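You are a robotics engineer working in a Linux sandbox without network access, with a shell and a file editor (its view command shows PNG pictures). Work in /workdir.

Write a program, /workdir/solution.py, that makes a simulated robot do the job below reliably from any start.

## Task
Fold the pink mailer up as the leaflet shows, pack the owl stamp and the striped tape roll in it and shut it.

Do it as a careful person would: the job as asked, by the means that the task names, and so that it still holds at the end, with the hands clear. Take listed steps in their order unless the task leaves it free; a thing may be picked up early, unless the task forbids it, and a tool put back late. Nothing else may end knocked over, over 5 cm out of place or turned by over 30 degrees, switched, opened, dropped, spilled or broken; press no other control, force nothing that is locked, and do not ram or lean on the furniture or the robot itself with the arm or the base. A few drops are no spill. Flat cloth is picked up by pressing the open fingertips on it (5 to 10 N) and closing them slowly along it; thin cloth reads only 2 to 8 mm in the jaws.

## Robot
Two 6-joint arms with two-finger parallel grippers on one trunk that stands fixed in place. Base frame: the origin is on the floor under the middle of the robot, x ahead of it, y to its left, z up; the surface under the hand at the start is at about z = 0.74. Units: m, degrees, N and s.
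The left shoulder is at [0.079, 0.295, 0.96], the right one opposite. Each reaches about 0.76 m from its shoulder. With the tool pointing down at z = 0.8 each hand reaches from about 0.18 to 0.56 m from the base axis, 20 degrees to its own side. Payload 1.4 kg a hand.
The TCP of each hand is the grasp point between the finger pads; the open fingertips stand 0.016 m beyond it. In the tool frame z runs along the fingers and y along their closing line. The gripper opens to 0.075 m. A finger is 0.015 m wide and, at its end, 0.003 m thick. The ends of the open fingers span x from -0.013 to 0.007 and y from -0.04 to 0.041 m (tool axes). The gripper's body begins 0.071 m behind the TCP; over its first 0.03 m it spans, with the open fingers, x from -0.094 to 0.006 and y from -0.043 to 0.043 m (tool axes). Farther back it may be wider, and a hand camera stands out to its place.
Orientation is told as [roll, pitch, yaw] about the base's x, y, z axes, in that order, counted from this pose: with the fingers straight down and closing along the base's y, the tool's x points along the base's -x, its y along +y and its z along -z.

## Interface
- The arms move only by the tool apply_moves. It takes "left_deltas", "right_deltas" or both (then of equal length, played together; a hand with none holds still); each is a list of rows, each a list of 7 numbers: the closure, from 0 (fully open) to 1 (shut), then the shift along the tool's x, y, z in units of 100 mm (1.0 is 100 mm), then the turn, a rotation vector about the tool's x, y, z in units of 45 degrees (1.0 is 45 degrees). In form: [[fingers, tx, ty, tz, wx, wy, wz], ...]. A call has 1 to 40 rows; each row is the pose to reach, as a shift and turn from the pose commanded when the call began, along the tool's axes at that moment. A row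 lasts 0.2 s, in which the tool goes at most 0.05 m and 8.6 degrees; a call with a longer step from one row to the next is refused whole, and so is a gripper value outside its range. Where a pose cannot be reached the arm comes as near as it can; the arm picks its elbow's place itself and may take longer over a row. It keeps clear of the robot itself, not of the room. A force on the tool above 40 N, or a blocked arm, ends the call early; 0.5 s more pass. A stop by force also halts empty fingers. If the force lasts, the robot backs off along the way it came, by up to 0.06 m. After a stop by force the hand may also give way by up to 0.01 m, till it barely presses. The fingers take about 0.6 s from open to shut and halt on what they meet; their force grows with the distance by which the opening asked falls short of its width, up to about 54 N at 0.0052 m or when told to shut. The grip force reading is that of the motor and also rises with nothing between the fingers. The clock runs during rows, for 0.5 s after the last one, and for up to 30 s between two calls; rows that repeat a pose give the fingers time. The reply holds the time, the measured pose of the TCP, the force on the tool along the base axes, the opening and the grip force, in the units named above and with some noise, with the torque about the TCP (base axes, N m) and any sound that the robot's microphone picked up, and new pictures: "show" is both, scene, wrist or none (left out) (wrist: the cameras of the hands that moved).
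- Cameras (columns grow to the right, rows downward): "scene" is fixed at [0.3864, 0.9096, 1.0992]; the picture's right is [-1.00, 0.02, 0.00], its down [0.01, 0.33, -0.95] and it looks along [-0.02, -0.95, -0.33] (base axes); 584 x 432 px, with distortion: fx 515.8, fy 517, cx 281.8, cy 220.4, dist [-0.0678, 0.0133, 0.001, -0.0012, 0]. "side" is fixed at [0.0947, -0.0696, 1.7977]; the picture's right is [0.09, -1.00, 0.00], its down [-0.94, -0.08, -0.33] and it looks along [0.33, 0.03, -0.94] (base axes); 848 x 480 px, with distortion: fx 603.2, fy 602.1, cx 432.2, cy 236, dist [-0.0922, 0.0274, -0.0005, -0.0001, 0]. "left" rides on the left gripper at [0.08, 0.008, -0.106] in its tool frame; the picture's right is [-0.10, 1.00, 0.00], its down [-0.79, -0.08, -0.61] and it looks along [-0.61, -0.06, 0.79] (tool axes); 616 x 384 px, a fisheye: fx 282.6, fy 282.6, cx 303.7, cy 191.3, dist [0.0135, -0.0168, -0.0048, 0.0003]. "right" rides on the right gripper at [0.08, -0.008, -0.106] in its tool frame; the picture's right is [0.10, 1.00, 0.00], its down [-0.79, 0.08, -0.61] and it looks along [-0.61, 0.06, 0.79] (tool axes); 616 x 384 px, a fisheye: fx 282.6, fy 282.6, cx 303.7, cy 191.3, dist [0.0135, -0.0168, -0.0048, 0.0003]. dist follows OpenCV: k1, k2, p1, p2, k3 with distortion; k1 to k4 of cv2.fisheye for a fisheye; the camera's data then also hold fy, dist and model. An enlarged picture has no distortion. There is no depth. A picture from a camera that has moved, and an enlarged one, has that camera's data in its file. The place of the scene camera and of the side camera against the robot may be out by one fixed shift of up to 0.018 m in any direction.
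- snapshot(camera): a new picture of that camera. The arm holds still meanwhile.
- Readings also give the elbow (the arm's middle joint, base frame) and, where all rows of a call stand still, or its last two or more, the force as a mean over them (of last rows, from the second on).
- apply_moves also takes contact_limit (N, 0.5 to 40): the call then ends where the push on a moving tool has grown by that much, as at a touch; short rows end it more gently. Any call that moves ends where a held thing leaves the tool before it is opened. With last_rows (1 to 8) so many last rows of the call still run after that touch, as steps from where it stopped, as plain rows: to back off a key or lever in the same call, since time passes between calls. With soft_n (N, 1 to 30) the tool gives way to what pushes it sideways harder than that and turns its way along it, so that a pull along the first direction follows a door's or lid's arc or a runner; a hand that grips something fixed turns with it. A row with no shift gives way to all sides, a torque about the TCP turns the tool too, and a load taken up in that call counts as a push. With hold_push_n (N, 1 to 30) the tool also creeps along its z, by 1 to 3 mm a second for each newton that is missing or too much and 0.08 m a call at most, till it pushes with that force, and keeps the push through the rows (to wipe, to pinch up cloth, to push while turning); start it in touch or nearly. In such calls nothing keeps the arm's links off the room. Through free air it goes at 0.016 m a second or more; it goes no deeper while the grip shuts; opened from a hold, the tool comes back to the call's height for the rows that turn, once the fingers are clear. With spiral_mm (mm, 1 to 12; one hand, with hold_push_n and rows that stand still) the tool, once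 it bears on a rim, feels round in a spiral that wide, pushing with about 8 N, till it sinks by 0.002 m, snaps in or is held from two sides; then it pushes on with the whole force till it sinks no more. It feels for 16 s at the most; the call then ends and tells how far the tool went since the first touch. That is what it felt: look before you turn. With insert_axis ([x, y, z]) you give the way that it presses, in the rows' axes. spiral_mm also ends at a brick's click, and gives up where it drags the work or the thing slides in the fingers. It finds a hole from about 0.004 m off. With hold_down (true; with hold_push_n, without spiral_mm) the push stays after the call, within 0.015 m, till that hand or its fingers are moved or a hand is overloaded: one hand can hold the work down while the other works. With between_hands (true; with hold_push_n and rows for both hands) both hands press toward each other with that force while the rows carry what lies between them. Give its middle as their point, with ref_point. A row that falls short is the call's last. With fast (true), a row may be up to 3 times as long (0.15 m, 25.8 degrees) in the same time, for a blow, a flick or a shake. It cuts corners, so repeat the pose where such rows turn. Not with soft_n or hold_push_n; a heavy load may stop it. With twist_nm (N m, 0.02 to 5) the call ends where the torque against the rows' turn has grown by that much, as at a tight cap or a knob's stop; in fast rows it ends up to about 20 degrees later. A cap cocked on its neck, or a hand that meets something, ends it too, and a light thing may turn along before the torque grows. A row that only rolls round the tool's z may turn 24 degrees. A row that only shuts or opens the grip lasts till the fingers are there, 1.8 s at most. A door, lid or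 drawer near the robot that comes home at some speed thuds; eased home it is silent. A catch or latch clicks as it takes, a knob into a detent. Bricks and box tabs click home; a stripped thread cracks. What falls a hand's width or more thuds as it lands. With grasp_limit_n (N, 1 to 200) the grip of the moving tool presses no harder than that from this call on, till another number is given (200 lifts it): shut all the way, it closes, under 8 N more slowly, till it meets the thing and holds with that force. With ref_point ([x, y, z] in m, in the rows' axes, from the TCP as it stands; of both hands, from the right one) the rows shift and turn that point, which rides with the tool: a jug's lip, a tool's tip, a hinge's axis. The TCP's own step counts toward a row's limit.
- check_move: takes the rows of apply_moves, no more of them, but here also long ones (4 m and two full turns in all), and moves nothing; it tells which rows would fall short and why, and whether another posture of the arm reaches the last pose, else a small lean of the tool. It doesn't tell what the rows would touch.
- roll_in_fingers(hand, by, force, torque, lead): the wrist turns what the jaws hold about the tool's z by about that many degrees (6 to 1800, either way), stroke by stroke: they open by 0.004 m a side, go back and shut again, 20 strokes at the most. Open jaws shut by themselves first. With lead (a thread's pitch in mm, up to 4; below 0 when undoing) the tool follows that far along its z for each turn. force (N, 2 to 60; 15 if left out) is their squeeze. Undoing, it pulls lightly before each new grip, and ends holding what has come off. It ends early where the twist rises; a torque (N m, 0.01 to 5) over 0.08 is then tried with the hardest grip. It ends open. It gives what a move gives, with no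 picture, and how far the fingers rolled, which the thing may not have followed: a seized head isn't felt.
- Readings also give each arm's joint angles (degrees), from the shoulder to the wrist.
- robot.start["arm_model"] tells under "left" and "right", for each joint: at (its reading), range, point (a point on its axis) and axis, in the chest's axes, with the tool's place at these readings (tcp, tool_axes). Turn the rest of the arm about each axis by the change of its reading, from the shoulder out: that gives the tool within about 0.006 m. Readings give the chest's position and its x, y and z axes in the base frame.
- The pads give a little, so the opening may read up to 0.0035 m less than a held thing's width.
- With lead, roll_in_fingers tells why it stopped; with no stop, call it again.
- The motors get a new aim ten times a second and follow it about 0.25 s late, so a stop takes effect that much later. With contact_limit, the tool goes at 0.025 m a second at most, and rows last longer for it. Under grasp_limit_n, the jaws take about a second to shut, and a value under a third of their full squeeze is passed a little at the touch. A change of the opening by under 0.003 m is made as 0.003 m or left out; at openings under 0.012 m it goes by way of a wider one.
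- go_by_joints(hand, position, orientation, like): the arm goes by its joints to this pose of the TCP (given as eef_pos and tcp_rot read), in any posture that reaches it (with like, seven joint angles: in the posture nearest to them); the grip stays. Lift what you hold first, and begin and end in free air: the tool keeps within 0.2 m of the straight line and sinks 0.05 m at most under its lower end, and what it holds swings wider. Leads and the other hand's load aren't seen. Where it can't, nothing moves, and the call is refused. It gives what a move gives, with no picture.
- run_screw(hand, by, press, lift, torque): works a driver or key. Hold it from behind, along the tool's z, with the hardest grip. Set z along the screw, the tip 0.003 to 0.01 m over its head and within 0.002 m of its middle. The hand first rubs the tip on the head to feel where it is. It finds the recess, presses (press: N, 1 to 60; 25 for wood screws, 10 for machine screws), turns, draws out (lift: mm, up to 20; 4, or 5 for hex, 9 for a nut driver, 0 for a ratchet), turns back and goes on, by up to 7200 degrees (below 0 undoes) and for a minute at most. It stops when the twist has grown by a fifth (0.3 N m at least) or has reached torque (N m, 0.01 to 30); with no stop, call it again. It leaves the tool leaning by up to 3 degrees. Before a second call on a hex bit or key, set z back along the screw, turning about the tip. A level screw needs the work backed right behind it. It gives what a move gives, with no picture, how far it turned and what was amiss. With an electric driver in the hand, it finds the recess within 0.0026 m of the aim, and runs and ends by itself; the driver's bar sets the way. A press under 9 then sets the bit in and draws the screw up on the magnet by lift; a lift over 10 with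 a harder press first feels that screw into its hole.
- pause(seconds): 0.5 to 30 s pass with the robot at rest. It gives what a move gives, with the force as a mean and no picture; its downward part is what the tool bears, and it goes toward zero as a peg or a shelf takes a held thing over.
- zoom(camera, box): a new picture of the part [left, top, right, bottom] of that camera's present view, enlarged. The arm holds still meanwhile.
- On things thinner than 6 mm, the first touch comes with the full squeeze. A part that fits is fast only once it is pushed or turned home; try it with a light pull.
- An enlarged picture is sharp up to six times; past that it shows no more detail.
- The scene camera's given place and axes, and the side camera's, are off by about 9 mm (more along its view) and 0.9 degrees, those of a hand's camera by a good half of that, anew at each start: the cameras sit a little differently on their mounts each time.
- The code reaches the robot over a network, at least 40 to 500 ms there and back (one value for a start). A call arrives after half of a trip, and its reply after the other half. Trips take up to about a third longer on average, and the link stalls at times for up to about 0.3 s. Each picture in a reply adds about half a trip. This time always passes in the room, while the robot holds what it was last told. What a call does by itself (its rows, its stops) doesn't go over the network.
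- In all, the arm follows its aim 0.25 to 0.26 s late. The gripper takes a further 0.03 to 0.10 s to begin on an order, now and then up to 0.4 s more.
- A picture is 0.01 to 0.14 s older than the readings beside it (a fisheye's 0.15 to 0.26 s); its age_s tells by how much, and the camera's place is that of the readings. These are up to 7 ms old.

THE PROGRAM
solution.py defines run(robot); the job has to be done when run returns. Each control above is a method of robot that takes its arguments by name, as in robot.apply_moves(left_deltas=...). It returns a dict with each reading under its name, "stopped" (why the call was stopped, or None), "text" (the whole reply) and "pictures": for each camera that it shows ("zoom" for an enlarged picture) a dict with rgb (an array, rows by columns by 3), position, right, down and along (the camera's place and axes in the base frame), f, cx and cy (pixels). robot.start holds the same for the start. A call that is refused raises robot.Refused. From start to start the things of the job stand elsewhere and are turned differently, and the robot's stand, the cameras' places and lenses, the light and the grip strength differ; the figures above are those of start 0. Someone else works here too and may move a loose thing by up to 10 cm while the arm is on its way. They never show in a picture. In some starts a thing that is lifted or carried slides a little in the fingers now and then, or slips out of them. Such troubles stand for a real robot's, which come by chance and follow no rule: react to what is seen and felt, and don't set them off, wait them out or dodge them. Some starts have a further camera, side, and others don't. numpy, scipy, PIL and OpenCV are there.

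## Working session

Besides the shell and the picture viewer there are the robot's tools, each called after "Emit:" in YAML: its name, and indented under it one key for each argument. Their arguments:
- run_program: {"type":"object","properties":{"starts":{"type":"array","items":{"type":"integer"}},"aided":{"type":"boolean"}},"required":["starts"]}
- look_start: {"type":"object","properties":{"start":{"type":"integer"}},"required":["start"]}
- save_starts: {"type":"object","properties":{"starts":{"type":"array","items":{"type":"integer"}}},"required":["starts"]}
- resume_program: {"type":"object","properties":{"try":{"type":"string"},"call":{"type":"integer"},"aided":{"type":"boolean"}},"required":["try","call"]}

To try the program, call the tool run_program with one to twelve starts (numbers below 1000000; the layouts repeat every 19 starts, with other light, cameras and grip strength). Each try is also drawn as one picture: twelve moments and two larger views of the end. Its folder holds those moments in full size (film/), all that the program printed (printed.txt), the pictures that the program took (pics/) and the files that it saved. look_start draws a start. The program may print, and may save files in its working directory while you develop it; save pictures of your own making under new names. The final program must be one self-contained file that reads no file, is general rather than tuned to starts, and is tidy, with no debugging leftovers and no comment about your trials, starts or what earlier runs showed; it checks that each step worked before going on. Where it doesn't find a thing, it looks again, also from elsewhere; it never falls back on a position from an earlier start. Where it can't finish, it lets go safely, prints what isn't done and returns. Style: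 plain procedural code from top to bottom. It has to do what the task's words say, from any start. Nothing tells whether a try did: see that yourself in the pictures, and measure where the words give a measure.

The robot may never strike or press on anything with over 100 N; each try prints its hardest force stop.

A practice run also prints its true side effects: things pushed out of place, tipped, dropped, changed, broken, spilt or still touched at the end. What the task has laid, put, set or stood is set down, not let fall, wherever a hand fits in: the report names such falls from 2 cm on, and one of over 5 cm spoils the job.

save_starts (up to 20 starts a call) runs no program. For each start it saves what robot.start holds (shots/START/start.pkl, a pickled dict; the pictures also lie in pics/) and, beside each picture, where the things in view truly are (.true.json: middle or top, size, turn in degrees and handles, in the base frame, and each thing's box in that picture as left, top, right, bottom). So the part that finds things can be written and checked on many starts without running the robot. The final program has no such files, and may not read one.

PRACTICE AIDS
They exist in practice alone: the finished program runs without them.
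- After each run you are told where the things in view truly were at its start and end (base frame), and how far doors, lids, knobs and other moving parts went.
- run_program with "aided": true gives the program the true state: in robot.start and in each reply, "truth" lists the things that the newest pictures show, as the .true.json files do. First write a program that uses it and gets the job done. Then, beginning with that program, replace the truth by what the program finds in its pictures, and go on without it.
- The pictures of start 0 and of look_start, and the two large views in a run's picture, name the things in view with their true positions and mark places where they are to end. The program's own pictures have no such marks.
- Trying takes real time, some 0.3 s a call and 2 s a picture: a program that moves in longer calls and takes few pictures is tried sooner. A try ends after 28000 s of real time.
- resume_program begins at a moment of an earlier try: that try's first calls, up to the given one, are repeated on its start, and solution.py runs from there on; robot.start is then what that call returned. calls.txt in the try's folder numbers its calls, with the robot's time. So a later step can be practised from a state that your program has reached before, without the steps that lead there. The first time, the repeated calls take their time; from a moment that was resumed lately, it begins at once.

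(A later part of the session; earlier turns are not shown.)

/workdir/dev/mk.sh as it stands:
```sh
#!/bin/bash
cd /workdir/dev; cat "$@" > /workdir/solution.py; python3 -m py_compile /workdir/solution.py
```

```bash
cd /workdir/dev/n; wc -l *.py mk.sh; cat mk.sh; cat rs.py; cat core.py
```

```text
   387 core.py
   364 core_old.py
    73 dbg.py
    13 dry.py
    51 e1.py
     7 f2.py
    11 f3.py
     8 f4.py
    31 fake.py
   116 find.py
    14 ins.py
     4 lg.py
    13 lib.py
    89 model.py
   499 ops.py
   146 ops_old.py
     8 plans.py
    12 rs.py
    15 st1.py
    13 t.py
    21 t2.py
     7 t3.py
    38 t4.py
    11 t5.py
    15 t6.py
    26 t7.py
     2 t8.py
     4 t9.py
    14 top.py
   148 vis.py
    21 why.py
   136 world.py
     2 mk.sh
  2319 total
#!/bin/bash
cd /workdir/dev/n; cat core.py model.py vis.py world.py ops.py dbg.py plans.py "$@" > /workdir/solution.py; python3 -m py_compile /workdir/solution.py
# usage: rs.py exp.py [RUN mark] [stop]  -> builds solution.py (optionally for resume)
import sys,pickle,glob,zlib,base64,subprocess
a=sys.argv[1:]; subprocess.run(['./mk.sh',a[0]],cwd='/workdir/dev/n',check=True); add=''
if len(a)>=3 and a[1]!='-':
    d=sorted(glob.glob('/workdir/runs/'+a[1]+'*'))[-1]; c,s=pickle.load(open(d+'/marks.pkl','rb'))[a[2]]
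    log=pickle.load(open(d+'/log.pkl','rb')); st=pickle.loads(s)
    last=[log[k]['r'] for k in sorted(log) if k<=c and 'left_eef_pos' in log[k]['r']]
    if last: st['last']={k:v for k,v in last[-1].items() if k not in('pictures','truth')}
    open('/tmp/resume_from','w').write(d)
    add+='SAVED=%r\nSAVED_CALL=%d\nSAVED_MARK=%r\n'%(base64.b64encode(zlib.compress(pickle.dumps(st))),c,a[2]); print(d.split('/')[-1],'call',c)
if len(a)>=4: add+='STOP=%r\n'%a[3]
open('/workdir/solution.py','a').write(add)
import re
from functools import partial
from itertools import product
from types import SimpleNamespace

import cv2
import numpy as np
from scipy.spatial import cKDTree
from scipy.spatial.transform import Rotation as Rot

HANDS = ('left', 'right')
OTHER = {'left': 'right', 'right': 'left'}
SIDE = {'left': -1, 'right': 1}
TABLE = 0.74
U, V, UP = np.eye(3)
NO_FORCE = np.zeros(3)
S = SimpleNamespace(carrying=None, clicks=0)


class Trouble(Exception):
    """A step did not go as planned."""


# ---------------------------------------------------------------- geometry

def unit(v):
    return np.asarray(v, float) / np.linalg.norm(v)


def cs(deg):
    return np.cos(np.radians(deg)), np.sin(np.radians(deg))


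def rotv(v):
    return cv2.Rodrigues(np.asarray(v, float))[0]


def rot(axis, deg):
    return rotv(unit(axis) * np.radians(deg))


def logr(R):
    return Rot.from_matrix(R).as_rotvec()


def T(p, R):
    M = np.eye(4)
    M[:3, :3], M[:3, 3] = R, p
    return M


def apply(M, P):
    return np.asarray(P) @ M[:3, :3].T + M[:3, 3]


def frame(z, x):
    """Tool axes with the fingers along z and the tool's x as near to x as can be."""
    z = unit(z)
    x = unit(x - z * (np.asarray(x) @ z))
    return np.c_[x, np.cross(z, x), z]


def blend(A, B, t):
    return T(A[:3, 3] * (1 - t) + B[:3, 3] * t, A[:3, :3] @ rotv(logr(A[:3, :3].T @ B[:3, :3]) * t))


def apart(A, B):
    return np.linalg.norm(A[:3, 3] - B[:3, 3]), np.degrees(np.linalg.norm(logr(A[:3, :3].T @ B[:3, :3])))


# ---------------------------------------------------------------- the arms

JOINTS = [0, 1, 3, 4, 5, 6]
STIFFNESS = np.array([80, 80, 80, 10, 10, 10.])
HALF_OPEN = 0.0375
MOST_LAG = 0.088
TIP = np.array([0.001, 0, 0.016])


def chain(axes, points, tool, q):
    """Tool poses, joint axes and joint points for rows of joint angles."""
    q = np.radians(np.atleast_2d(q))
    R, p = np.tile(np.eye(3), (len(q), 1, 1)), np.zeros((len(q), 3))
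    ax, pt = [], []
    for i in range(6):
        ax.append(R @ axes[i])
        pt.append(R @ points[i] + p)
        R = R @ Rot.from_rotvec(q[:, i:i + 1] * axes[i]).as_matrix()
        p = pt[-1] - R @ points[i]
    M = np.tile(np.eye(4), (len(q), 1, 1))
    M[:, :3, :3], M[:, :3, 3] = R, p
    return M @ tool, np.stack(ax, 1), np.stack(pt, 1)


def read_arms(start):
    """Both arm models, turned to all joints at zero."""
    S.arm = {}
    for h in HANDS:
        m, chest = start['arm_model'][h], np.array(start['chest position'])
        axes = np.array([unit(m['axis'][j]) for j in JOINTS])
        tool = T(m['tcp'] + chest, Rot.from_matrix(np.array(m['tool_axes']).T).as_matrix())
        M, ax, pt = chain(axes, np.array(m['point'])[JOINTS] + chest, tool, -np.array(m['at'])[JOINTS])
        S.arm[h] = SimpleNamespace(axes=ax[0], points=pt[0], tool=M[0], range=np.array(m['range'])[JOINTS])


def fk(h, q):
    a = S.arm[h]
    return chain(a.axes, a.points, a.tool, q)


def ik(h, G):
    """Elbow-up joint angles for a stack of tool poses; out of reach, the elbow comes out overstretched."""
    a, s = S.arm[h], SIDE[h]
    P = a.points
    wrist = np.array([P[5, 0], P[0, 1], P[5, 2]])
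    D = np.reshape(G, (-1, 4, 4)) @ np.linalg.inv(a.tool)
    W = D[:, :3, :3] @ wrist + D[:, :3, 3] - P[0]
    yaw = np.arctan2(W[:, 1], W[:, 0])
    M = Rot.from_rotvec(-yaw[:, None] * UP).as_matrix() @ D[:, :3, :3]
    pitch = np.arctan2(s * M[:, 0, 1], s * M[:, 2, 1])
    roll = np.arctan2(s * M[:, 1, 0], -s * M[:, 1, 2])
    upper, fore, link = [(b - c)[2] + 1j * (b - c)[0] for b, c in ((P[2], P[1]), (P[3], P[2]), (wrist, P[3]))]
    end = W[:, 2] + 1j * np.hypot(W[:, 0], W[:, 1]) - (P[1] - P[0]) @ [1j, 0, 1] - link * np.exp(1j * pitch)
    cosine = (abs(end) ** 2 - abs(upper) ** 2 - abs(fore) ** 2) / (2 * abs(upper) * abs(fore))
    elbow = np.arccos(np.clip(cosine, -1, 1)) - np.angle(fore / upper) - 2 * np.maximum(cosine - 1, 0)
    shoulder = np.angle(end / (upper + fore * np.exp(1j * elbow)))
    bend = np.angle(np.exp(1j * (pitch - shoulder - elbow)))
    return np.degrees(np.c_[s * yaw, shoulder, elbow, bend, np.arccos(np.clip(M[:, 1, 1], -1, 1)), roll])


def joints(h, reply=None):
    return np.array((reply or S.last)[h + '_joint angles'])[JOINTS]


def reading(h, reply=None):
    r = reply or S.last
    return T(r[h + '_eef_pos'], Rot.from_euler('xyz', r[h + '_tcp_rot'], degrees=True).as_matrix() * [-1, 1, -1])


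def true_pose(h, reply=None):
    """The tool's pose with the joint offsets that the cameras have found."""
    q = joints(h, reply)
    M = fk(h, [q, q + S.offset[h]])[0]
    return reading(h, reply) @ np.linalg.inv(M[0]) @ M[1]


def in_box(h, point=TIP):
    """Where a point of the tool is, in the mailer's frame."""
    return apply(np.linalg.inv(S.box) @ true_pose(h), point)


def way(place, R, grip, point=TIP, force=NO_FORCE):
    """A waypoint in the mailer's frame: the tool's point at that place, pushing with that force."""
    return SimpleNamespace(pose=T(place - R @ point, R), grip=grip, point=np.asarray(point), force=np.asarray(force, float))


def pushing(w, force):
    return SimpleNamespace(**{**vars(w), 'force': np.asarray(force, float)})


def shifted(w, by):
    return way(apply(w.pose, w.point) + by, w.pose[:3, :3], w.grip, w.point)


def corner(R, toward, grip=1., finger=None):
    """The corner of the fingertips that leads in a direction."""
    y = HALF_OPEN * (1 - grip)
    ys = (-y - 0.0025, y + 0.0025) if finger is None else (finger * y, finger * (y + 0.0025))
    C = np.array(list(product((-0.0046, 0.0065), ys, [0.016])))
    lead = C @ R.T @ toward
    weight = np.exp((lead - lead.max()) / 0.0004)
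    return weight @ C / weight.sum()


def aims(h, ways):
    """Joint angles at the waypoints, and the angles to command so that the soft joints give the forces there."""
    G = S.box @ np.array([w.pose for w in ways])
    q = ik(h, G)
    _, ax, pt = fk(h, q)
    at = np.array([apply(g, w.point) for g, w in zip(G, ways)])
    F = np.array([w.force for w in ways]) @ S.box[:3, :3].T
    return q, q - S.offset[h] + np.degrees(np.einsum('nji,ni->nj', np.cross(ax, at[:, None] - pt), F) / STIFFNESS)


# ---------------------------------------------------------------- room to move

FINGER_BALLS = np.array([(1, 1.5, 12, 4), (4, 4, -10, 5), (-16, 3, 0, 4), (-27, 5, -18, 6), (0, 8, -32, 9), (-48, 8, -34, 9),
                         (-70, 10, -46, 10), (-85, 11, -56, 10), (-4, 11, -56, 11), (-44, 11, -56, 11)]) / 1000
BODY_BALLS = np.array([(x, y, -83, 14) for x in (-8, -44, -80) for y in (-30, 0, 30)]
                      + [(-44, 0, -115, 29), (10, 0, -120, 10), (40, 0, -120, 10), (80, 0, -115, 20)]) / 1000
BALL_RADII = np.r_[np.tile(FINGER_BALLS[:, 3], 2), BODY_BALLS[:, 3], 0.045, 0.04, 0.04, 0.038, [0.033] * 4, 0.045, 0.05, [0.042] * 4]
EVERY_BALL = np.arange(len(BALL_RADII))
PAST_TIPS, PAST_FINGERS, PAST_HAND = np.delete(EVERY_BALL, [0, 1, 2, 10, 11, 12]), EVERY_BALL[20:], EVERY_BALL[33:]
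BEAM = np.array([[-0.1, -0.42, 0.8], [0.16, 0.42, 0.86]])


def balls(h, q, grip):
    """Centres of the spheres that stand for fingers, gripper, camera, wrist and forearm."""
    M, ax, pt = fk(h, q)
    gap = HALF_OPEN * (1 - np.broadcast_to(grip, len(M)))[:, None, None] * V
    fingers = FINGER_BALLS[:, :3] + gap
    local = np.concatenate([fingers, fingers * [1, -1, 1], np.tile(BODY_BALLS[:, :3], (len(M), 1, 1))], 1)
    arm = [pt[:, j] + k * ax[:, j] for j, k in ((4, -0.026), (4, 0.02), (3, -0.02), (3, 0.02))]
    forearm = pt[:, 2] - pt[:, 3]
    arm += [pt[:, 3] + t * (0.94 * forearm + 0.23 * np.cross(ax[:, 2], forearm)) for t in np.linspace(0.2, 0.95, 5)]
    arm += [pt[:, 2] + t * (pt[:, 1] - pt[:, 2]) for t in np.linspace(0, 0.8, 5)]
    return np.concatenate([local @ M[:, :3, :3].transpose(0, 2, 1) + M[:, None, :3, 3], np.stack(arm, 1)], 1)


def joint_room(h, q):
    """Distance from the joints' ends, at 2 mm a degree."""
    lo, hi = S.arm[h].range.T
    return 0.002 * np.minimum(q - lo - [0, 0, 14, 0, 8, 0], hi - q - [0, 0, 0, 0, 8, 0]).min()


def beam_room(B):
    out = np.maximum(BEAM[0] - B, B - BEAM[1])
    return (np.linalg.norm(np.maximum(out, 0), axis=-1) + np.minimum(out.max(-1), 0) - BALL_RADII).min()


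def thing_room(B, things, which):
    """Distance of some of the spheres from the table and from points on things."""
    B = B[:, which]
    return (np.minimum(B[..., 2] - TABLE, things.query(B, distance_upper_bound=0.1)[0]) - BALL_RADII[which]).min()


def arm_room(A, B):
    """Distance between the arms, row by row."""
    return (np.linalg.norm(A[:, :, None] - B[:, None], axis=-1) - BALL_RADII[:, None] - BALL_RADII).min()


def balls_now(h):
    return balls(h, np.array([joints(h) + S.offset[h], ik(h, S.command[h])[0]]), S.grip[h])


def options(make, choices, things, handled=None, which=PAST_FINGERS, hands=HANDS):
    """The ways of doing a step, each with the room that it leaves; only some spheres have to shun what is handled."""
    found = []
    for choice in choices:
        ways, cost = make(*choice)
        for h in hands if ways else ():
            q, told = aims(h, ways)
            room = min(joint_room(h, q - S.offset[h]), joint_room(h, told))
            if room > 0:
                B, C = np.split(balls(h, np.r_[q, told + S.offset[h]], [w.grip for w in ways] * 2), 2)
                room = min(room, beam_room(B), beam_room(C), thing_room(B, things, PAST_TIPS) + 0.006)
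                room = min(room, 2 * (MOST_LAG - np.linalg.norm(B[:, 1] - C[:, 1], axis=1).max()))
                room = min(room, thing_room(B, cKDTree(handled), which)) if handled is not None else room
                found.append(SimpleNamespace(hand=h, ways=ways, cost=cost, room=room, balls=B, told=C, again=partial(make, *choice)))
    return found


def merit(room, cost):
    return min(room, 0.02) + 0.15 * min(room, 0.05) - cost


def best(workers, helpers=None):
    """The roomiest option, or the roomiest pair of a working and a helping hand."""
    def ranked(some):
        return sorted((o for o in some if o.room > 0), key=lambda o: -merit(o.room, o.cost))
    found, top = None, -np.inf
    helpers = None if helpers is None else ranked(helpers)
    for a in ranked(workers)[:60]:
        for b in [None] if helpers is None else [b for b in helpers if b.hand != a.hand][:60]:
            room, cost = (a.room, a.cost) if b is None else (min(a.room, b.room), a.cost + b.cost)
            if b is not None and merit(room, cost) > top:
                room = min(room, arm_room(a.balls, b.balls[-1:]), arm_room(a.told, b.told[-1:]) - 0.005)
            if room > 0 and merit(room, cost) > top:
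                found, top, S.room = a if b is None else (a, b), merit(room, cost), room
    if found is None:
        raise Trouble('no room for the hands')
    return found


# ---------------------------------------------------------------- moving

def note(reply):
    if 'left_eef_pos' in reply:
        S.last = reply
    S.clicks += 'click' in reply['text']
    return reply


def play(poses, grips, **settings):
    """Sends commanded poses row by row; raises Trouble where the robot does not get through."""
    done, count = 0, len(next(iter(poses.values())))
    while done < count:
        rows, part = {}, slice(done, done + 40)
        for h in poses:
            steps = np.linalg.inv(S.command[h]) @ np.array(poses[h][part])
            rows[h + '_deltas'] = np.c_[grips[h][part], steps[:, :3, 3] * 10, np.degrees(logr(steps[:, :3, :3])) / 45].tolist()
        reply = note(S.robot.apply_moves(**rows, **settings))
        short = reply['stopped'] or re.search(r'out of reach.*', reply['text'])
        row = re.search(r'row (\d+)', reply['stopped'] or '')
        done = min(count, done + (int(row[1]) if row else 40))
        for h in poses:
            S.command[h], S.grip[h] = poses[h][done - 1], grips[h][done - 1]
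        if short:
            wanted, S.command = S.command, {h: reading(h) for h in HANDS}
            if S.carrying or 'left the tool' not in str(short):
                raise Trouble('a move was cut short: %s' % (reply['stopped'] or short[0]))
            steps = np.linspace(0, 1, 5)[1:]
            play({h: [blend(S.command[h], wanted[h], t) for t in steps] for h in HANDS}, {h: [S.grip[h]] * len(steps) for h in HANDS})


def follow(step=0.02, turn=6., rest=0, limit=None, **ways):
    """Moves one or both hands through waypoints, together; step and turn are the most per row."""
    ways = {h: w if isinstance(w, list) else [w] for h, w in ways.items()}
    goals, poses, grips = {}, {}, {}
    for h, W in ways.items():
        q, told = aims(h, W)
        goals[h] = S.box @ np.array([w.pose for w in W]) @ np.linalg.inv(fk(h, q)[0]) @ fk(h, told + S.trim[h])[0]
        poses[h], grips[h] = [S.command[h]], [S.grip[h]]
    for k in range(max(map(len, ways.values()))):
        ends = {h: min(k, len(ways[h]) - 1) for h in ways}
        gaps = np.array([apart(poses[h][-1], goals[h][ends[h]]) for h in ways])
        n = max(1, int(np.ceil((gaps / [step, turn]).max())))
        for h, j in ends.items():
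            begin = poses[h][-1]
            poses[h] += [blend(begin, goals[h][j], (i + 1) / n) for i in range(n)]
            grips[h] += list(np.linspace(grips[h][-1], ways[h][j].grip, n + 1)[1:])
    play({h: p[1:] + p[-1:] * rest for h, p in poses.items()}, {h: g[1:] + g[-1:] * rest for h, g in grips.items()},
         **({} if limit is None else {'grasp_limit_n': limit}))


def retrim(h, w, gain=1., most=3.):
    """Takes what the joints fall short of a waypoint into the next commands; gives the miss of its point."""
    short = aims(h, [w])[0][0] - ik(h, true_pose(h))[0]
    S.trim[h] = np.clip(S.trim[h] + gain * short, -most, most)
    return np.linalg.norm(in_box(h, w.point) - apply(w.pose, w.point))


def settle(h, w, within=0.001):
    """Brings a hand to a waypoint in free air, against the joints' friction."""
    for _ in range(4):
        follow(rest=1, **{h: w})
        if np.linalg.norm(in_box(h, w.point) - apply(w.pose, w.point)) < within:
            return
        retrim(h, w)


def track(h, ways, step=0.005):
    """Follows waypoints one by one, making up for what the hand falls short of each."""
    for w in ways:
        follow(step, 4, **{h: w})
        line('t %s' % np.round(apply(w.pose, w.point) * 1000), h, w.point)  #D
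        if retrim(h, w, 0.7, np.array([2.5, 2.5, 2.5, 7, 7, 7])) > 0.016:
            raise Trouble('the %s hand is held up' % h)


def travel(h, goal, grip=None):
    """Takes a hand through free air to a waypoint or to joint angles, by the shortest roomy way."""
    begin, S.trim[h] = ik(h, S.command[h])[0], np.zeros(6)
    end, grip = (goal, S.grip[h] if grip is None else grip) if isinstance(goal, np.ndarray) else (aims(h, [goal])[1][0], goal.grip)
    things, other = obstacles(), balls_now(OTHER[h])

    def room(q):
        B = np.concatenate([balls(h, q + S.offset[h], g) for g in {grip, S.grip[h]}])
        return min(thing_room(B, things, EVERY_BALL), beam_room(B), arm_room(B, other[:1]), arm_room(B, other[1:]))

    def line(a, b):
        ends = fk(h, [a, b])[0]
        return np.linspace(a, b, 2 + int(max(np.abs(a - b).max() / 4, *np.divide(apart(*ends), [0.015, 5]))))[1:]

    need = min(0.02, room(np.array([begin, end])) - 0.003)
    dice = np.random.default_rng(0)
    lo, hi = S.arm[h].range.T
    middle = (begin + end) / 2 + dice.normal(size=(400, 6)) * [20, 25, 20, 20, 20, 20] * dice.uniform(0.1, 1.2, (400, 1))
    middle = np.clip(middle, lo + 12, hi - 12)
    routes = [[begin, m, end] for m in [(begin + end) / 2, *middle]]
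    routes += [[begin, begin + m - routes[0][1], end + m - routes[0][1], end] for m in middle]
    for route in sorted(routes, key=lambda r: np.linalg.norm(np.diff(r, axis=0) * [2, 2, 2, 1, 1, 0.5], axis=1).sum()):
        if len(route) > 3 and joint_room(h, np.array(route[1:-1])) < 0.01 or room(np.array(route[1:-1])) < need:
            continue
        path = np.concatenate([line(a, b) for a, b in zip(route, route[1:])])
        if room(path) >= need:
            break
    else:
        raise Trouble('no free way for the %s hand' % h)
    poses, M = [S.command[h]], fk(h, path)[0]
    for here, ahead in zip(M, [*M[1:], None]):
        while (np.divide(apart(poses[-1], here), [0.045, 8.]) > 1).any():
            poses.append(blend(poses[-1], here, 0.9 / np.divide(apart(poses[-1], here), [0.045, 8.]).max()))
        if ahead is None or (np.divide(apart(poses[-1], ahead), [0.04, 8.]) > 1).any():
            poses.append(here)
    poses = poses[1:] + poses[-1:]
    play({h: poses}, {h: [grip] * len(poses)})
```

```bash
cd /workdir/dev/n; cat model.py vis.py world.py
```

```text
# ---------------------------------------------------------------- the mailer

HALF = 0.0015


def make_panels():
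    """The blank's panels as it lies flat: u to the right, v toward the lid, from the middle of the base."""
    panels = {}

    def add(name, parent, hinge, out, outline):
        outline, out = np.array(outline) / 1000, np.asarray(out, float)
        if cv2.contourArea(outline.astype(np.float32), True) < 0:
            outline = outline[::-1]
        hull = cv2.convexHull(outline.astype(np.float32))[:, 0].astype(float)
        normals = np.array([unit([e[1], -e[0]]) for e in np.roll(hull, -1, 0) - hull])
        grid = np.stack(np.meshgrid(*[np.linspace(a, b, 2 + int((b - a) / 0.009)) for a, b in zip(hull.min(0), hull.max(0))]), -1).reshape(-1, 2)
        limits, reach = np.sum(hull * normals, 1), outline @ out[:2] - hinge / 1000
        dots = np.r_[grid[(grid @ normals.T - limits).max(1) < 1e-4], hull]
        panels[name] = SimpleNamespace(parent=parent, hinge=out * hinge / 1000 + HALF * UP, out=out, axis=np.cross(out, UP),
                                       length=reach.max(), width=np.ptp(outline[reach < 1e-4] @ out[1::-1]), outline=outline, normals=normals, limits=limits,
                                       dots=np.c_[dots, np.full(len(dots), HALF)], chain=panels[parent].chain + [name] if parent else [])

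    def mirrored(half):
        return half + [(-u, v) for u, v in half[::-1]]

    add('base', None, 0, V, mirrored([(88.3, -51.6), (88.3, 51.6)]))
    add('front wall', 'base', 51.6, -V, mirrored([(4, -104.5), (8.5, -108), (10.5, -114.3), (85, -114.3), (85, -51.6)]))
    add('back wall', 'base', 51.6, V, mirrored([(85, 51.6), (85, 114.5)]))
    add('lid', 'back wall', 114.5, V, mirrored([(76.5, 114.5), (76.5, 213.5)]))
    add('tuck flap', 'lid', 213.5, V, mirrored([(72.5, 213.5), (72.5, 249), (70.8, 257), (66, 264), (59, 268.7), (51, 270.3)]))
    ear = np.array([(85, 54.7), (128, 54.7), (131.7, 58.5), (131.7, 96.5), (107.5, 110.5), (85, 112)])
    wing = np.array([(76.5, 117), (85, 117.5), (95, 121), (104, 127), (112, 135), (120, 145), (130.5, 159), (130.5, 187.5), (76.5, 206.5)])
    for side, s in SIDE.items():
        def strip(near, wide, far, narrow):
            return [(s * near, -wide), (s * far, -narrow), (s * far, narrow), (s * near, wide)]
        add(side + ' front ear', 'front wall', 85, s * U, ear * [s, -1])
        add(side + ' back ear', 'back wall', 85, s * U, ear * [s, 1])
        add(side + ' outer wall', 'base', 88.3, s * U, strip(88.3, 52.7, 151.3, 52.7))
        add(side + ' wall top', side + ' outer wall', 151.3, s * U, strip(151.3, 48.9, 158, 48.7))
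        add(side + ' inner wall', side + ' wall top', 158, s * U, strip(158, 48.7, 218.5, 45.7))
        add(side + ' lid wing', 'lid', 76.5, s * U, wing * [s, 1])
    return panels


def make_edges():
    """Points along the panels' edges, their directions, their panels and the crease that each lies on."""
    found = []
    for i, (name, p) in enumerate(PANELS.items()):
        for a, b in zip(p.outline, np.roll(p.outline, -1, 0)):
            n, along = max(1, int(np.linalg.norm(b - a) / 0.004)), np.r_[unit(b - a), 0]
            for t in (np.arange(n) + 0.5) / n:
                x = np.r_[a + (b - a) * t, HALF]
                creases = [j for j, (other, q) in enumerate(PANELS.items())
                           if q.parent and name in (other, q.parent) and abs(along @ q.axis) > 0.99 and abs((x - q.hinge) @ q.out) < 1e-4]
                if abs(x[0]) < 0.218 or abs(x[1]) > 0.012:
                    found.append((x, along, i, creases[0] if creases else 0))
    return [np.array(column) for column in zip(*found)]


PANELS = make_panels()
HINGES = list(PANELS)[1:]
MOVES_WITH = np.array([[k in p.chain for k in HINGES] for p in PANELS.values()])
EDGE_POINTS, EDGE_ALONG, EDGE_PANEL, EDGE_CREASE = make_edges()


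def panel_frames(box, angles):
    frames = {'base': box}
    for name in HINGES:
        p = PANELS[name]
        R = rot(p.axis, angles[name])
        frames[name] = frames[p.parent] @ T(p.hinge - R @ p.hinge, R)
    return frames


def card_points(names, **angles):
    frames = panel_frames(S.box, {**S.angles, **angles})
    return np.concatenate([np.zeros((0, 3))] + [apply(frames[k], PANELS[k].dots) for k in names])


def carried(name):
    """A panel and those that hang on it."""
    return [k for k, p in PANELS.items() if name in p.chain]


def obstacles(without=(), *more, **angles):
    """Points on the mailer and on the things around it."""
    return cKDTree(np.concatenate([S.room_points, card_points([k for k in PANELS if k not in without], **angles), *more]))


# ---------------------------------------------------------------- pictures

def given_pose(pic):
    return T(pic['position'], Rot.from_matrix(np.c_[pic['right'], pic['down'], pic['along']]).as_matrix())


def project(pic, camera, points):
    X = (np.atleast_2d(points) - camera[:3, 3]) @ camera[:3, :3]
    if pic.get('model') == 'fisheye':
        r = np.hypot(X[:, 0], X[:, 1])
        angle = np.arctan2(r, X[:, 2])
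        x, y = X[:, :2].T * angle * np.polyval([*pic['dist'][::-1], 1], angle ** 2) / np.maximum(r, 1e-9)
    else:
        x, y = X[:, :2].T / np.maximum(X[:, 2], 1e-3)
        if 'dist' in pic:
            (k1, k2, p1, p2, k3), (x, y) = pic['dist'], np.clip([x, y], -1.5, 1.5)
            r2 = x * x + y * y
            s = np.polyval([k3, k2, k1, 1], r2)
            x, y = x * s + 2 * p1 * x * y + p2 * (r2 + 2 * x * x), y * s + p1 * (r2 + 2 * y * y) + 2 * p2 * x * y
    return np.c_[pic['cx'] + pic['f'] * x, pic['cy'] + pic.get('fy', pic['f']) * y]


def edge_normals(pic, camera, points, along):
    """Pixels of edge points, the edges' normals there, and how the pixels move with the points."""
    at = project(pic, camera, points)
    slopes = np.stack([(project(pic, camera, points + 1e-5 * e) - at) / 1e-5 for e in np.eye(3)], 2)
    t = np.einsum('nij,nj->ni', slopes, along)
    return at, np.c_[t[:, 1], -t[:, 0]] / (np.linalg.norm(t, axis=1)[:, None] + 1e-9), slopes


def sample(image, xy, how=cv2.INTER_LINEAR):
    xy = xy.astype(np.float32)
    return cv2.remap(image, xy[..., 0], xy[..., 1], how, borderMode=cv2.BORDER_REPLICATE)


def covered(frames, eye, points, own, reach=0.995, grow=0.002):
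    """Which sight lines from the eye pass through a panel other than their own."""
    hit = np.zeros(len(points), bool)
    for i, (name, p) in enumerate(PANELS.items()):
        M = frames[name]
        e, X = (eye - M[:3, 3]) @ M[:3, :3], (points - M[:3, 3]) @ M[:3, :3]
        t = (HALF - e[2]) / (X[:, 2] - e[2] + 1e-12)
        Q = e[:2] + t[:, None] * (X[:, :2] - e[:2])
        hit |= ((Q @ p.normals.T - p.limits).max(1) < grow) & (t > 0) & (t < reach) & (own != i)
    return hit


def behind_arms(view, points):
    """Which points the arms hide from a camera."""
    eye = view.camera[:3, 3]
    sight = points - eye
    far = np.linalg.norm(sight, axis=1)[:, None]
    B, r = view.arms - eye, np.tile(BALL_RADII, 2)
    ahead = sight / far @ B.T
    return ((np.sum(B * B, 1) - ahead ** 2 < r * r) & (ahead > r + 0.06) & (ahead < far)).any(1)


def visible_edges(view, box, angles, panels=None):
    frames, eye = panel_frames(box, angles), view.camera[:3, 3]
    M = np.array(list(frames.values()))[EDGE_PANEL]
    P, along, normal = np.einsum('nij,nj->ni', M[:, :3, :3], EDGE_POINTS) + M[:, :3, 3], np.einsum('nij,nj->ni', M[:, :3, :3], EDGE_ALONG), M[:, :3, 2]
    sight = (eye - P) / np.linalg.norm(eye - P, axis=1)[:, None]
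    facing = np.sum(sight * normal, 1)
    P += normal * np.sign(facing)[:, None] * HALF
    fold = np.array([0, *[angles[k] for k in HINGES]])[EDGE_CREASE]
    at = project(view.pic, view.camera, P)
    keep = (np.abs(facing) > 0.12) & ((EDGE_CREASE == 0) | (fold > 50) & (facing < 0)) & (sight @ view.camera[:3, 2] < -0.3)
    keep &= ((at > 3) & (at < np.array(view.pic['rgb'].shape[1::-1]) - 4)).all(1)
    i = np.flatnonzero(keep if panels is None else keep & panels[EDGE_PANEL])
    i = i[~covered(frames, eye, P[i], EDGE_PANEL[i]) & ~behind_arms(view, P[i])]
    P, out = P[i], np.cross(along[i], normal[i])
    at, n, slopes = edge_normals(view.pic, view.camera, P, along[i])
    n *= np.sign(np.einsum('ni,nij,nj->n', n, slopes, out))[:, None]
    return SimpleNamespace(points=P, at=at, normal=n, slopes=slopes, panel=EDGE_PANEL[i], crease=EDGE_CREASE[i] > 0, frames=frames,
                           free=~covered(frames, eye, P + out * 0.006, EDGE_PANEL[i], 10, 0.001))


def features(pic):
    """Brightness, blueness, how pink a pixel is, and whether it shows the robot."""
    plain = 'dist' in pic
    im = cv2.GaussianBlur(pic['rgb'].astype(np.float32), (0, 0), 0.7 if plain else 1.2)
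    logs = np.log(im + 6)
    red, blue = logs[..., 0] - logs[..., 1], logs[..., 2] - logs[..., 1]
    pink = ramp(blue, -0.2, -0.08) * np.maximum(ramp(red, 0.1, 0.16), ramp(im[..., 0], 235, 247)) * ramp(red, 0.85, 0.7) * ramp(im[..., 0], 60, 85)
    dark = ((im[..., 0] < 110) & (red < 0.24) & (blue > -0.17)).astype(np.uint8)
    dark = cv2.dilate(cv2.morphologyEx(dark, cv2.MORPH_OPEN, np.ones((5, 5) if plain else (9, 9), np.uint8)), np.ones((7, 7), np.uint8))
    return np.dstack([logs.mean(2), blue, pink, dark]).astype(np.float32)


def ramp(x, low, high):
    return np.clip((x - low) / (high - low), 0, 1)


def match_edges(view, e, reach, outline_only=False):
    """Offset along each edge's normal to the likeliest border of a pink face, and its weight."""
    s, along = np.arange(-reach - 4, reach + 4.01, 0.5), np.c_[-e.normal[:, 1], e.normal[:, 0]]
    strips = sum(sample(view.features, (e.at + k * along)[:, None] + s[:, None] * e.normal[:, None]) for k in (-1.2, 0, 1.2)) / 3

    def at(k):
        return strips[:, 8 + k:strips.shape[1] - 8 + k]

    change, s = at(2) - at(-2), s[8:-8]
    step = np.hypot(change[..., 0], 1.5 * change[..., 1])
    peak = np.pad((step[:, 1:-1] >= step[:, :-2]) & (step[:, 1:-1] > step[:, 2:]), ((0, 0), (1, 1)))
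    score = peak * ramp(step, 0.04, 0.16) * np.minimum(at(-4), at(-7))[..., 2] * (np.maximum(at(0), at(4))[..., 3] < 0.3)
    score = score * np.where(e.free[:, None], 1 - 0.8 * np.maximum(at(5), at(8))[..., 2], 0. if outline_only else 1.)
    score *= np.exp(-0.5 * (s / (0.7 * reach)) ** 2)
    k, row = np.clip(score.argmax(1), 1, len(s) - 2), np.arange(len(score))
    a, b, c = step[row, k - 1], step[row, k], step[row, k + 1]
    return s[k] + 0.5 * np.clip(0.5 * (a - c) / np.minimum(a - 2 * b + c, -1e-6), -1, 1), score[row, k] * (score[row, k] > 0.12)


FINGER_OUTLINE = np.array([(6.5, 19.57, -40), (6.5, 13.33, -25), (6.5, 7.83, -12), (6.5, 6.34, -5), (6.5, 5.53, 0), (6.5, 4.06, 8), (6.5, 3.01, 14),
                           (6.5, 2.55, 16), (6.5, 0, 16), (-4.56, 0, 16), (-11.84, 0, 8), (-18.36, 0, 0), (-24.85, 0, -10), (-31.31, 0, -20)]) / 1000


def find_mount(h, reply):
    """Where a hand's camera sits on its tool, from the outline of the open fingers, and how much of it fits."""
    pic = reply['pictures'][h]
    given = np.linalg.inv(reading(h, reply)) @ given_pose(pic)
    P, along = [], []
    for s in (-1, 1):
        outline = (FINGER_OUTLINE + HALF_OPEN * V) * [1, s, 1]
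        for a, b, n in zip(outline, outline[1:], [5, 5, 4, 3, 4, 4, 1, 2, 3, 3, 3, 3, 3]):
            P += [a + (b - a) * t for t in (np.arange(n) + 0.5) / n]
            along += [(a - b) * s] * n
    P, red = np.array(P), cv2.GaussianBlur(pic['rgb'][..., 0].astype(np.float32), (0, 0), 0.7)
    prior, x, mount = np.diag(np.repeat([0.004, 0.006], 3) ** -2), np.zeros(6), given
    for reach in (20, 14, 10, 6, 4, 3, 3):
        at, normal, slopes = edge_normals(pic, mount, P, np.array(along))
        s = np.arange(-reach - 1, reach + 1.01, 0.25)
        strips = sample(red, at[:, None] + s[:, None] * normal[:, None], cv2.INTER_CUBIC)
        step = (strips[:, 8:] - strips[:, :-8]) * (strips[:, :-8] < 140)
        offset, found = s[4:-4][step.argmax(1)], step.max(1) > 25
        g = np.einsum('ni,nij->nj', normal, slopes)
        J, dx = -np.c_[g, np.cross(P - mount[:3, 3], g)], np.zeros(6)
        for i in range(6):
            w = found / (1 + ((offset - J @ dx) / max(0.6, reach / 4 * (3 - i))) ** 2)
            dx = np.linalg.solve(J.T @ (J * w[:, None]) + prior, J.T @ (w * offset) - prior @ x)
        x += dx
        mount = nudged(given, x)
    return mount, np.mean(found & (np.abs(offset - J @ dx) < 0.7))


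def nudged(M, x):
    return T(M[:3, 3] + x[:3], rotv(x[3:6]) @ M[:3, :3])


# ---------------------------------------------------------------- keeping track

SLOTS = {name: slice(6 * i, 6 * i + 6) for i, name in enumerate(('box', 'left', 'right', 'scene', 'side'))}
FIRST_HINGE = 30
STATES = FIRST_HINGE + len(HINGES)
ROUGH = 50


def set_up(robot):
    """The filter holds the mailer's place and folds, the arms' joint offsets and the fixed cameras' errors."""
    S.robot, S.last = robot, robot.start
    read_arms(robot.start)
    S.command = {h: reading(h) for h in HANDS}
    S.grip = {h: float(np.clip(1 - robot.start[h + '_opening'] / (2 * HALF_OPEN), 0, 1)) for h in HANDS}
    S.fixed = {k: pic for k, pic in robot.start['pictures'].items() if k not in HANDS}
    S.angles, S.offset = dict.fromkeys(HINGES, 0.), {k: np.zeros(6) for k in list(SLOTS)[1:]}
    S.holding = dict.fromkeys(HANDS)
    S.seen_at, S.trim = {h: joints(h) for h in HANDS}, {h: np.zeros(6) for h in HANDS}
    S.mount = {h: find_mount(h, robot.start)[0] for h in HANDS}
    arm, camera = np.radians([0.8, 0.8, 0.8, 2.5, 2.5, 3.5]), np.repeat([0.012, np.radians(0.8)], 3)
    S.spread = np.diag(np.r_[0.02, 0.02, 0.002, 1e-4, 1e-4, 0.05, arm, arm, camera, camera, np.full(len(HINGES), 0.002)] ** 2)


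def loosen(shift, turn):
    """The mailer may have slid by about this much."""
    S.spread[[0, 1, 5], [0, 1, 5]] += np.array([shift, shift, np.radians(turn)]) ** 2


def expect(name, angle, spread):
    i = FIRST_HINGE + HINGES.index(name)
    S.spread[i, :] = S.spread[:, i] = 0
    S.spread[i, i], S.angles[name] = np.radians(spread) ** 2, float(angle)


def place_camera(view):
    if view.name in HANDS:
        camera = true_pose(view.name, view.reply) @ S.mount[view.name]
    else:
        camera, fixed = given_pose(view.pic), S.offset[view.name]
        camera = nudged(camera, fixed)
    view.camera = nudged(camera, view.error)


def view_of(name, pic, reply):
    arms = [balls(h, joints(h, reply) + S.offset[h], 1 - reply[h + '_opening'] / (2 * HALF_OPEN))[0] for h in HANDS]
    view = SimpleNamespace(name=name, pic=pic, reply=reply, features=features(pic), error=np.zeros(6), guess=None, arms=np.concatenate(arms))
    place_camera(view)
    return view


def picture(name, middle=(0, 0.02, 0.03), radius=0.2):
    """A new view; that of a fixed camera is enlarged round a point in the mailer's frame."""
    if name in HANDS:
        return view_of(name, note(S.robot.snapshot(camera=name))['pictures'][name], S.last)
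    pic, point = S.fixed[name], apply(S.box, middle)
    size = np.array(pic['rgb'].shape[1::-1])
    half = np.minimum(pic['f'] * radius / np.linalg.norm(point - pic['position']) * size / size[1], size / 2)
    centre = np.clip(project(pic, nudged(given_pose(pic), S.offset[name]), point)[0], half, size - half)
    return view_of(name, note(S.robot.zoom(camera=name, box=[int(x) for x in (*centre - half, *centre + half)]))['pictures']['zoom'], S.last)


def edge_rows(view, reach, columns, own):
    """The misfits of the mailer's edges in a view, and how they change with what the filter holds."""
    e = visible_edges(view, S.box, S.angles)
    if not len(e.points):
        return None
    scale = np.clip(np.median(np.linalg.norm(e.slopes, axis=(1, 2))) / 1800, 0.6, 2)
    if reach > ROUGH:
        seen = project(view.pic, S.box @ view.guess, e.points) if view.guess is not None else e.at
        offset, weight = np.sum((seen - e.at) * e.normal, 1), np.full(len(seen), 0.2 * (view.guess is not None))
    else:
        offset, weight = match_edges(view, e, max(3, int(reach * scale)), reach > 10)
    g, P = np.einsum('ni,nij->nj', e.normal, e.slopes), e.points
    J = np.zeros((len(P), columns))
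    J[:, SLOTS['box']] = np.c_[g, np.cross(P - S.box[:3, 3], g)]
    J[:, own] = J[:, SLOTS[view.name]] = -np.c_[g, np.cross(P - view.camera[:3, 3], g)]
    if view.name in HANDS:
        _, axes, points = fk(view.name, joints(view.name, view.reply) + S.offset[view.name])
        J[:, SLOTS[view.name]] = np.array([-np.cross(P - p, g) @ a for a, p in zip(axes[0], points[0])]).T
    for k, name in enumerate(HINGES):
        M, p = e.frames[name], PANELS[name]
        J[:, FIRST_HINGE + k] = MOVES_WITH[e.panel, k] * (np.cross(P - apply(M, p.hinge), g) @ M[:3, :3] @ p.axis)
    noise = np.hypot(0.6, np.linalg.norm(g, axis=1) * np.where(e.crease, 0.0012, 0.0005))
    return J, offset, weight, noise, np.maximum(noise * 1.5, reach * scale / 5), e.panel


def observe(views, reaches=(14, 9, 6, 4, 3)):
    """One filter update from some views; gives the share of the expected edges that were found."""
    for view in views:
        if view.name in HANDS:
            h, q = view.name, joints(view.name, view.reply)
            moved, S.seen_at[h] = min(np.linalg.norm(q - S.seen_at[h]), 90), q
            S.spread[SLOTS[h], SLOTS[h]] += np.diag(np.radians(np.array([0.3, 0.5, 0.5, 1, 1, 1]) * (0.03 + moved / 150)) ** 2)
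    n, own = STATES + 6 * len(views), [slice(STATES + 6 * j, STATES + 6 * j + 6) for j in range(len(views))]
    prior = np.diag(np.r_[np.zeros(STATES), np.tile(np.repeat([0.0003, 0.001], 3), len(views)) ** -2])
    prior[:STATES, :STATES] = np.linalg.inv(S.spread)
    x = np.zeros(n)
    for reach in reaches:
        rows = [r for r in (edge_rows(view, reach, n, slot) for view, slot in zip(views, own)) if r]
        if not rows:
            return 0.
        (J, offset, weight, noise, tolerance, panel), dx = map(np.concatenate, zip(*rows)), np.zeros(n)
        for i in range(6):
            w = weight / (1 + ((offset - J @ dx) / (tolerance * max(1, 3 - i))) ** 2) ** 2 / noise ** 2 / 6
            information = J.T @ (J * w[:, None]) + prior
            dx = np.linalg.solve(information, J.T @ (w * offset) - prior @ x)
        x += dx
        S.box = nudged(S.box, dx)
        for name in S.offset:
            S.offset[name] = S.offset[name] + (np.degrees if name in HANDS else np.asarray)(dx[SLOTS[name]])
        for name, change in zip(HINGES, np.degrees(dx[FIRST_HINGE:])):
            S.angles[name] += change
        for view, slot in zip(views, own):
            view.error = view.error + dx[slot]
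            place_camera(view)
    spread = np.linalg.inv(information)[:STATES, :STATES]
    S.spread = (spread + spread.T) / 2
    return np.mean((weight > 0) & (np.abs(offset - J @ dx) < 2 * noise))


def agreement(view, angles, name):
    """How much of a flap's outline shows in a view if the folds stand at these angles."""
    e = visible_edges(view, S.box, angles, MOVES_WITH[:, HINGES.index(name)])
    if not len(e.points):
        return 0.
    offset, weight = match_edges(view, e, 4)
    return np.sum(weight * np.exp(-0.5 * (offset / 2.5) ** 2))


def scan(views, name, low, high):
    """Finds a fold's angle within a range."""
    angles = np.arange(low, high + 0.1, 2.)
    scores = [sum(agreement(view, {**S.angles, name: a}, name) for view in views) for a in angles]
    expect(name, angles[np.argmax(scores)], 3)
```

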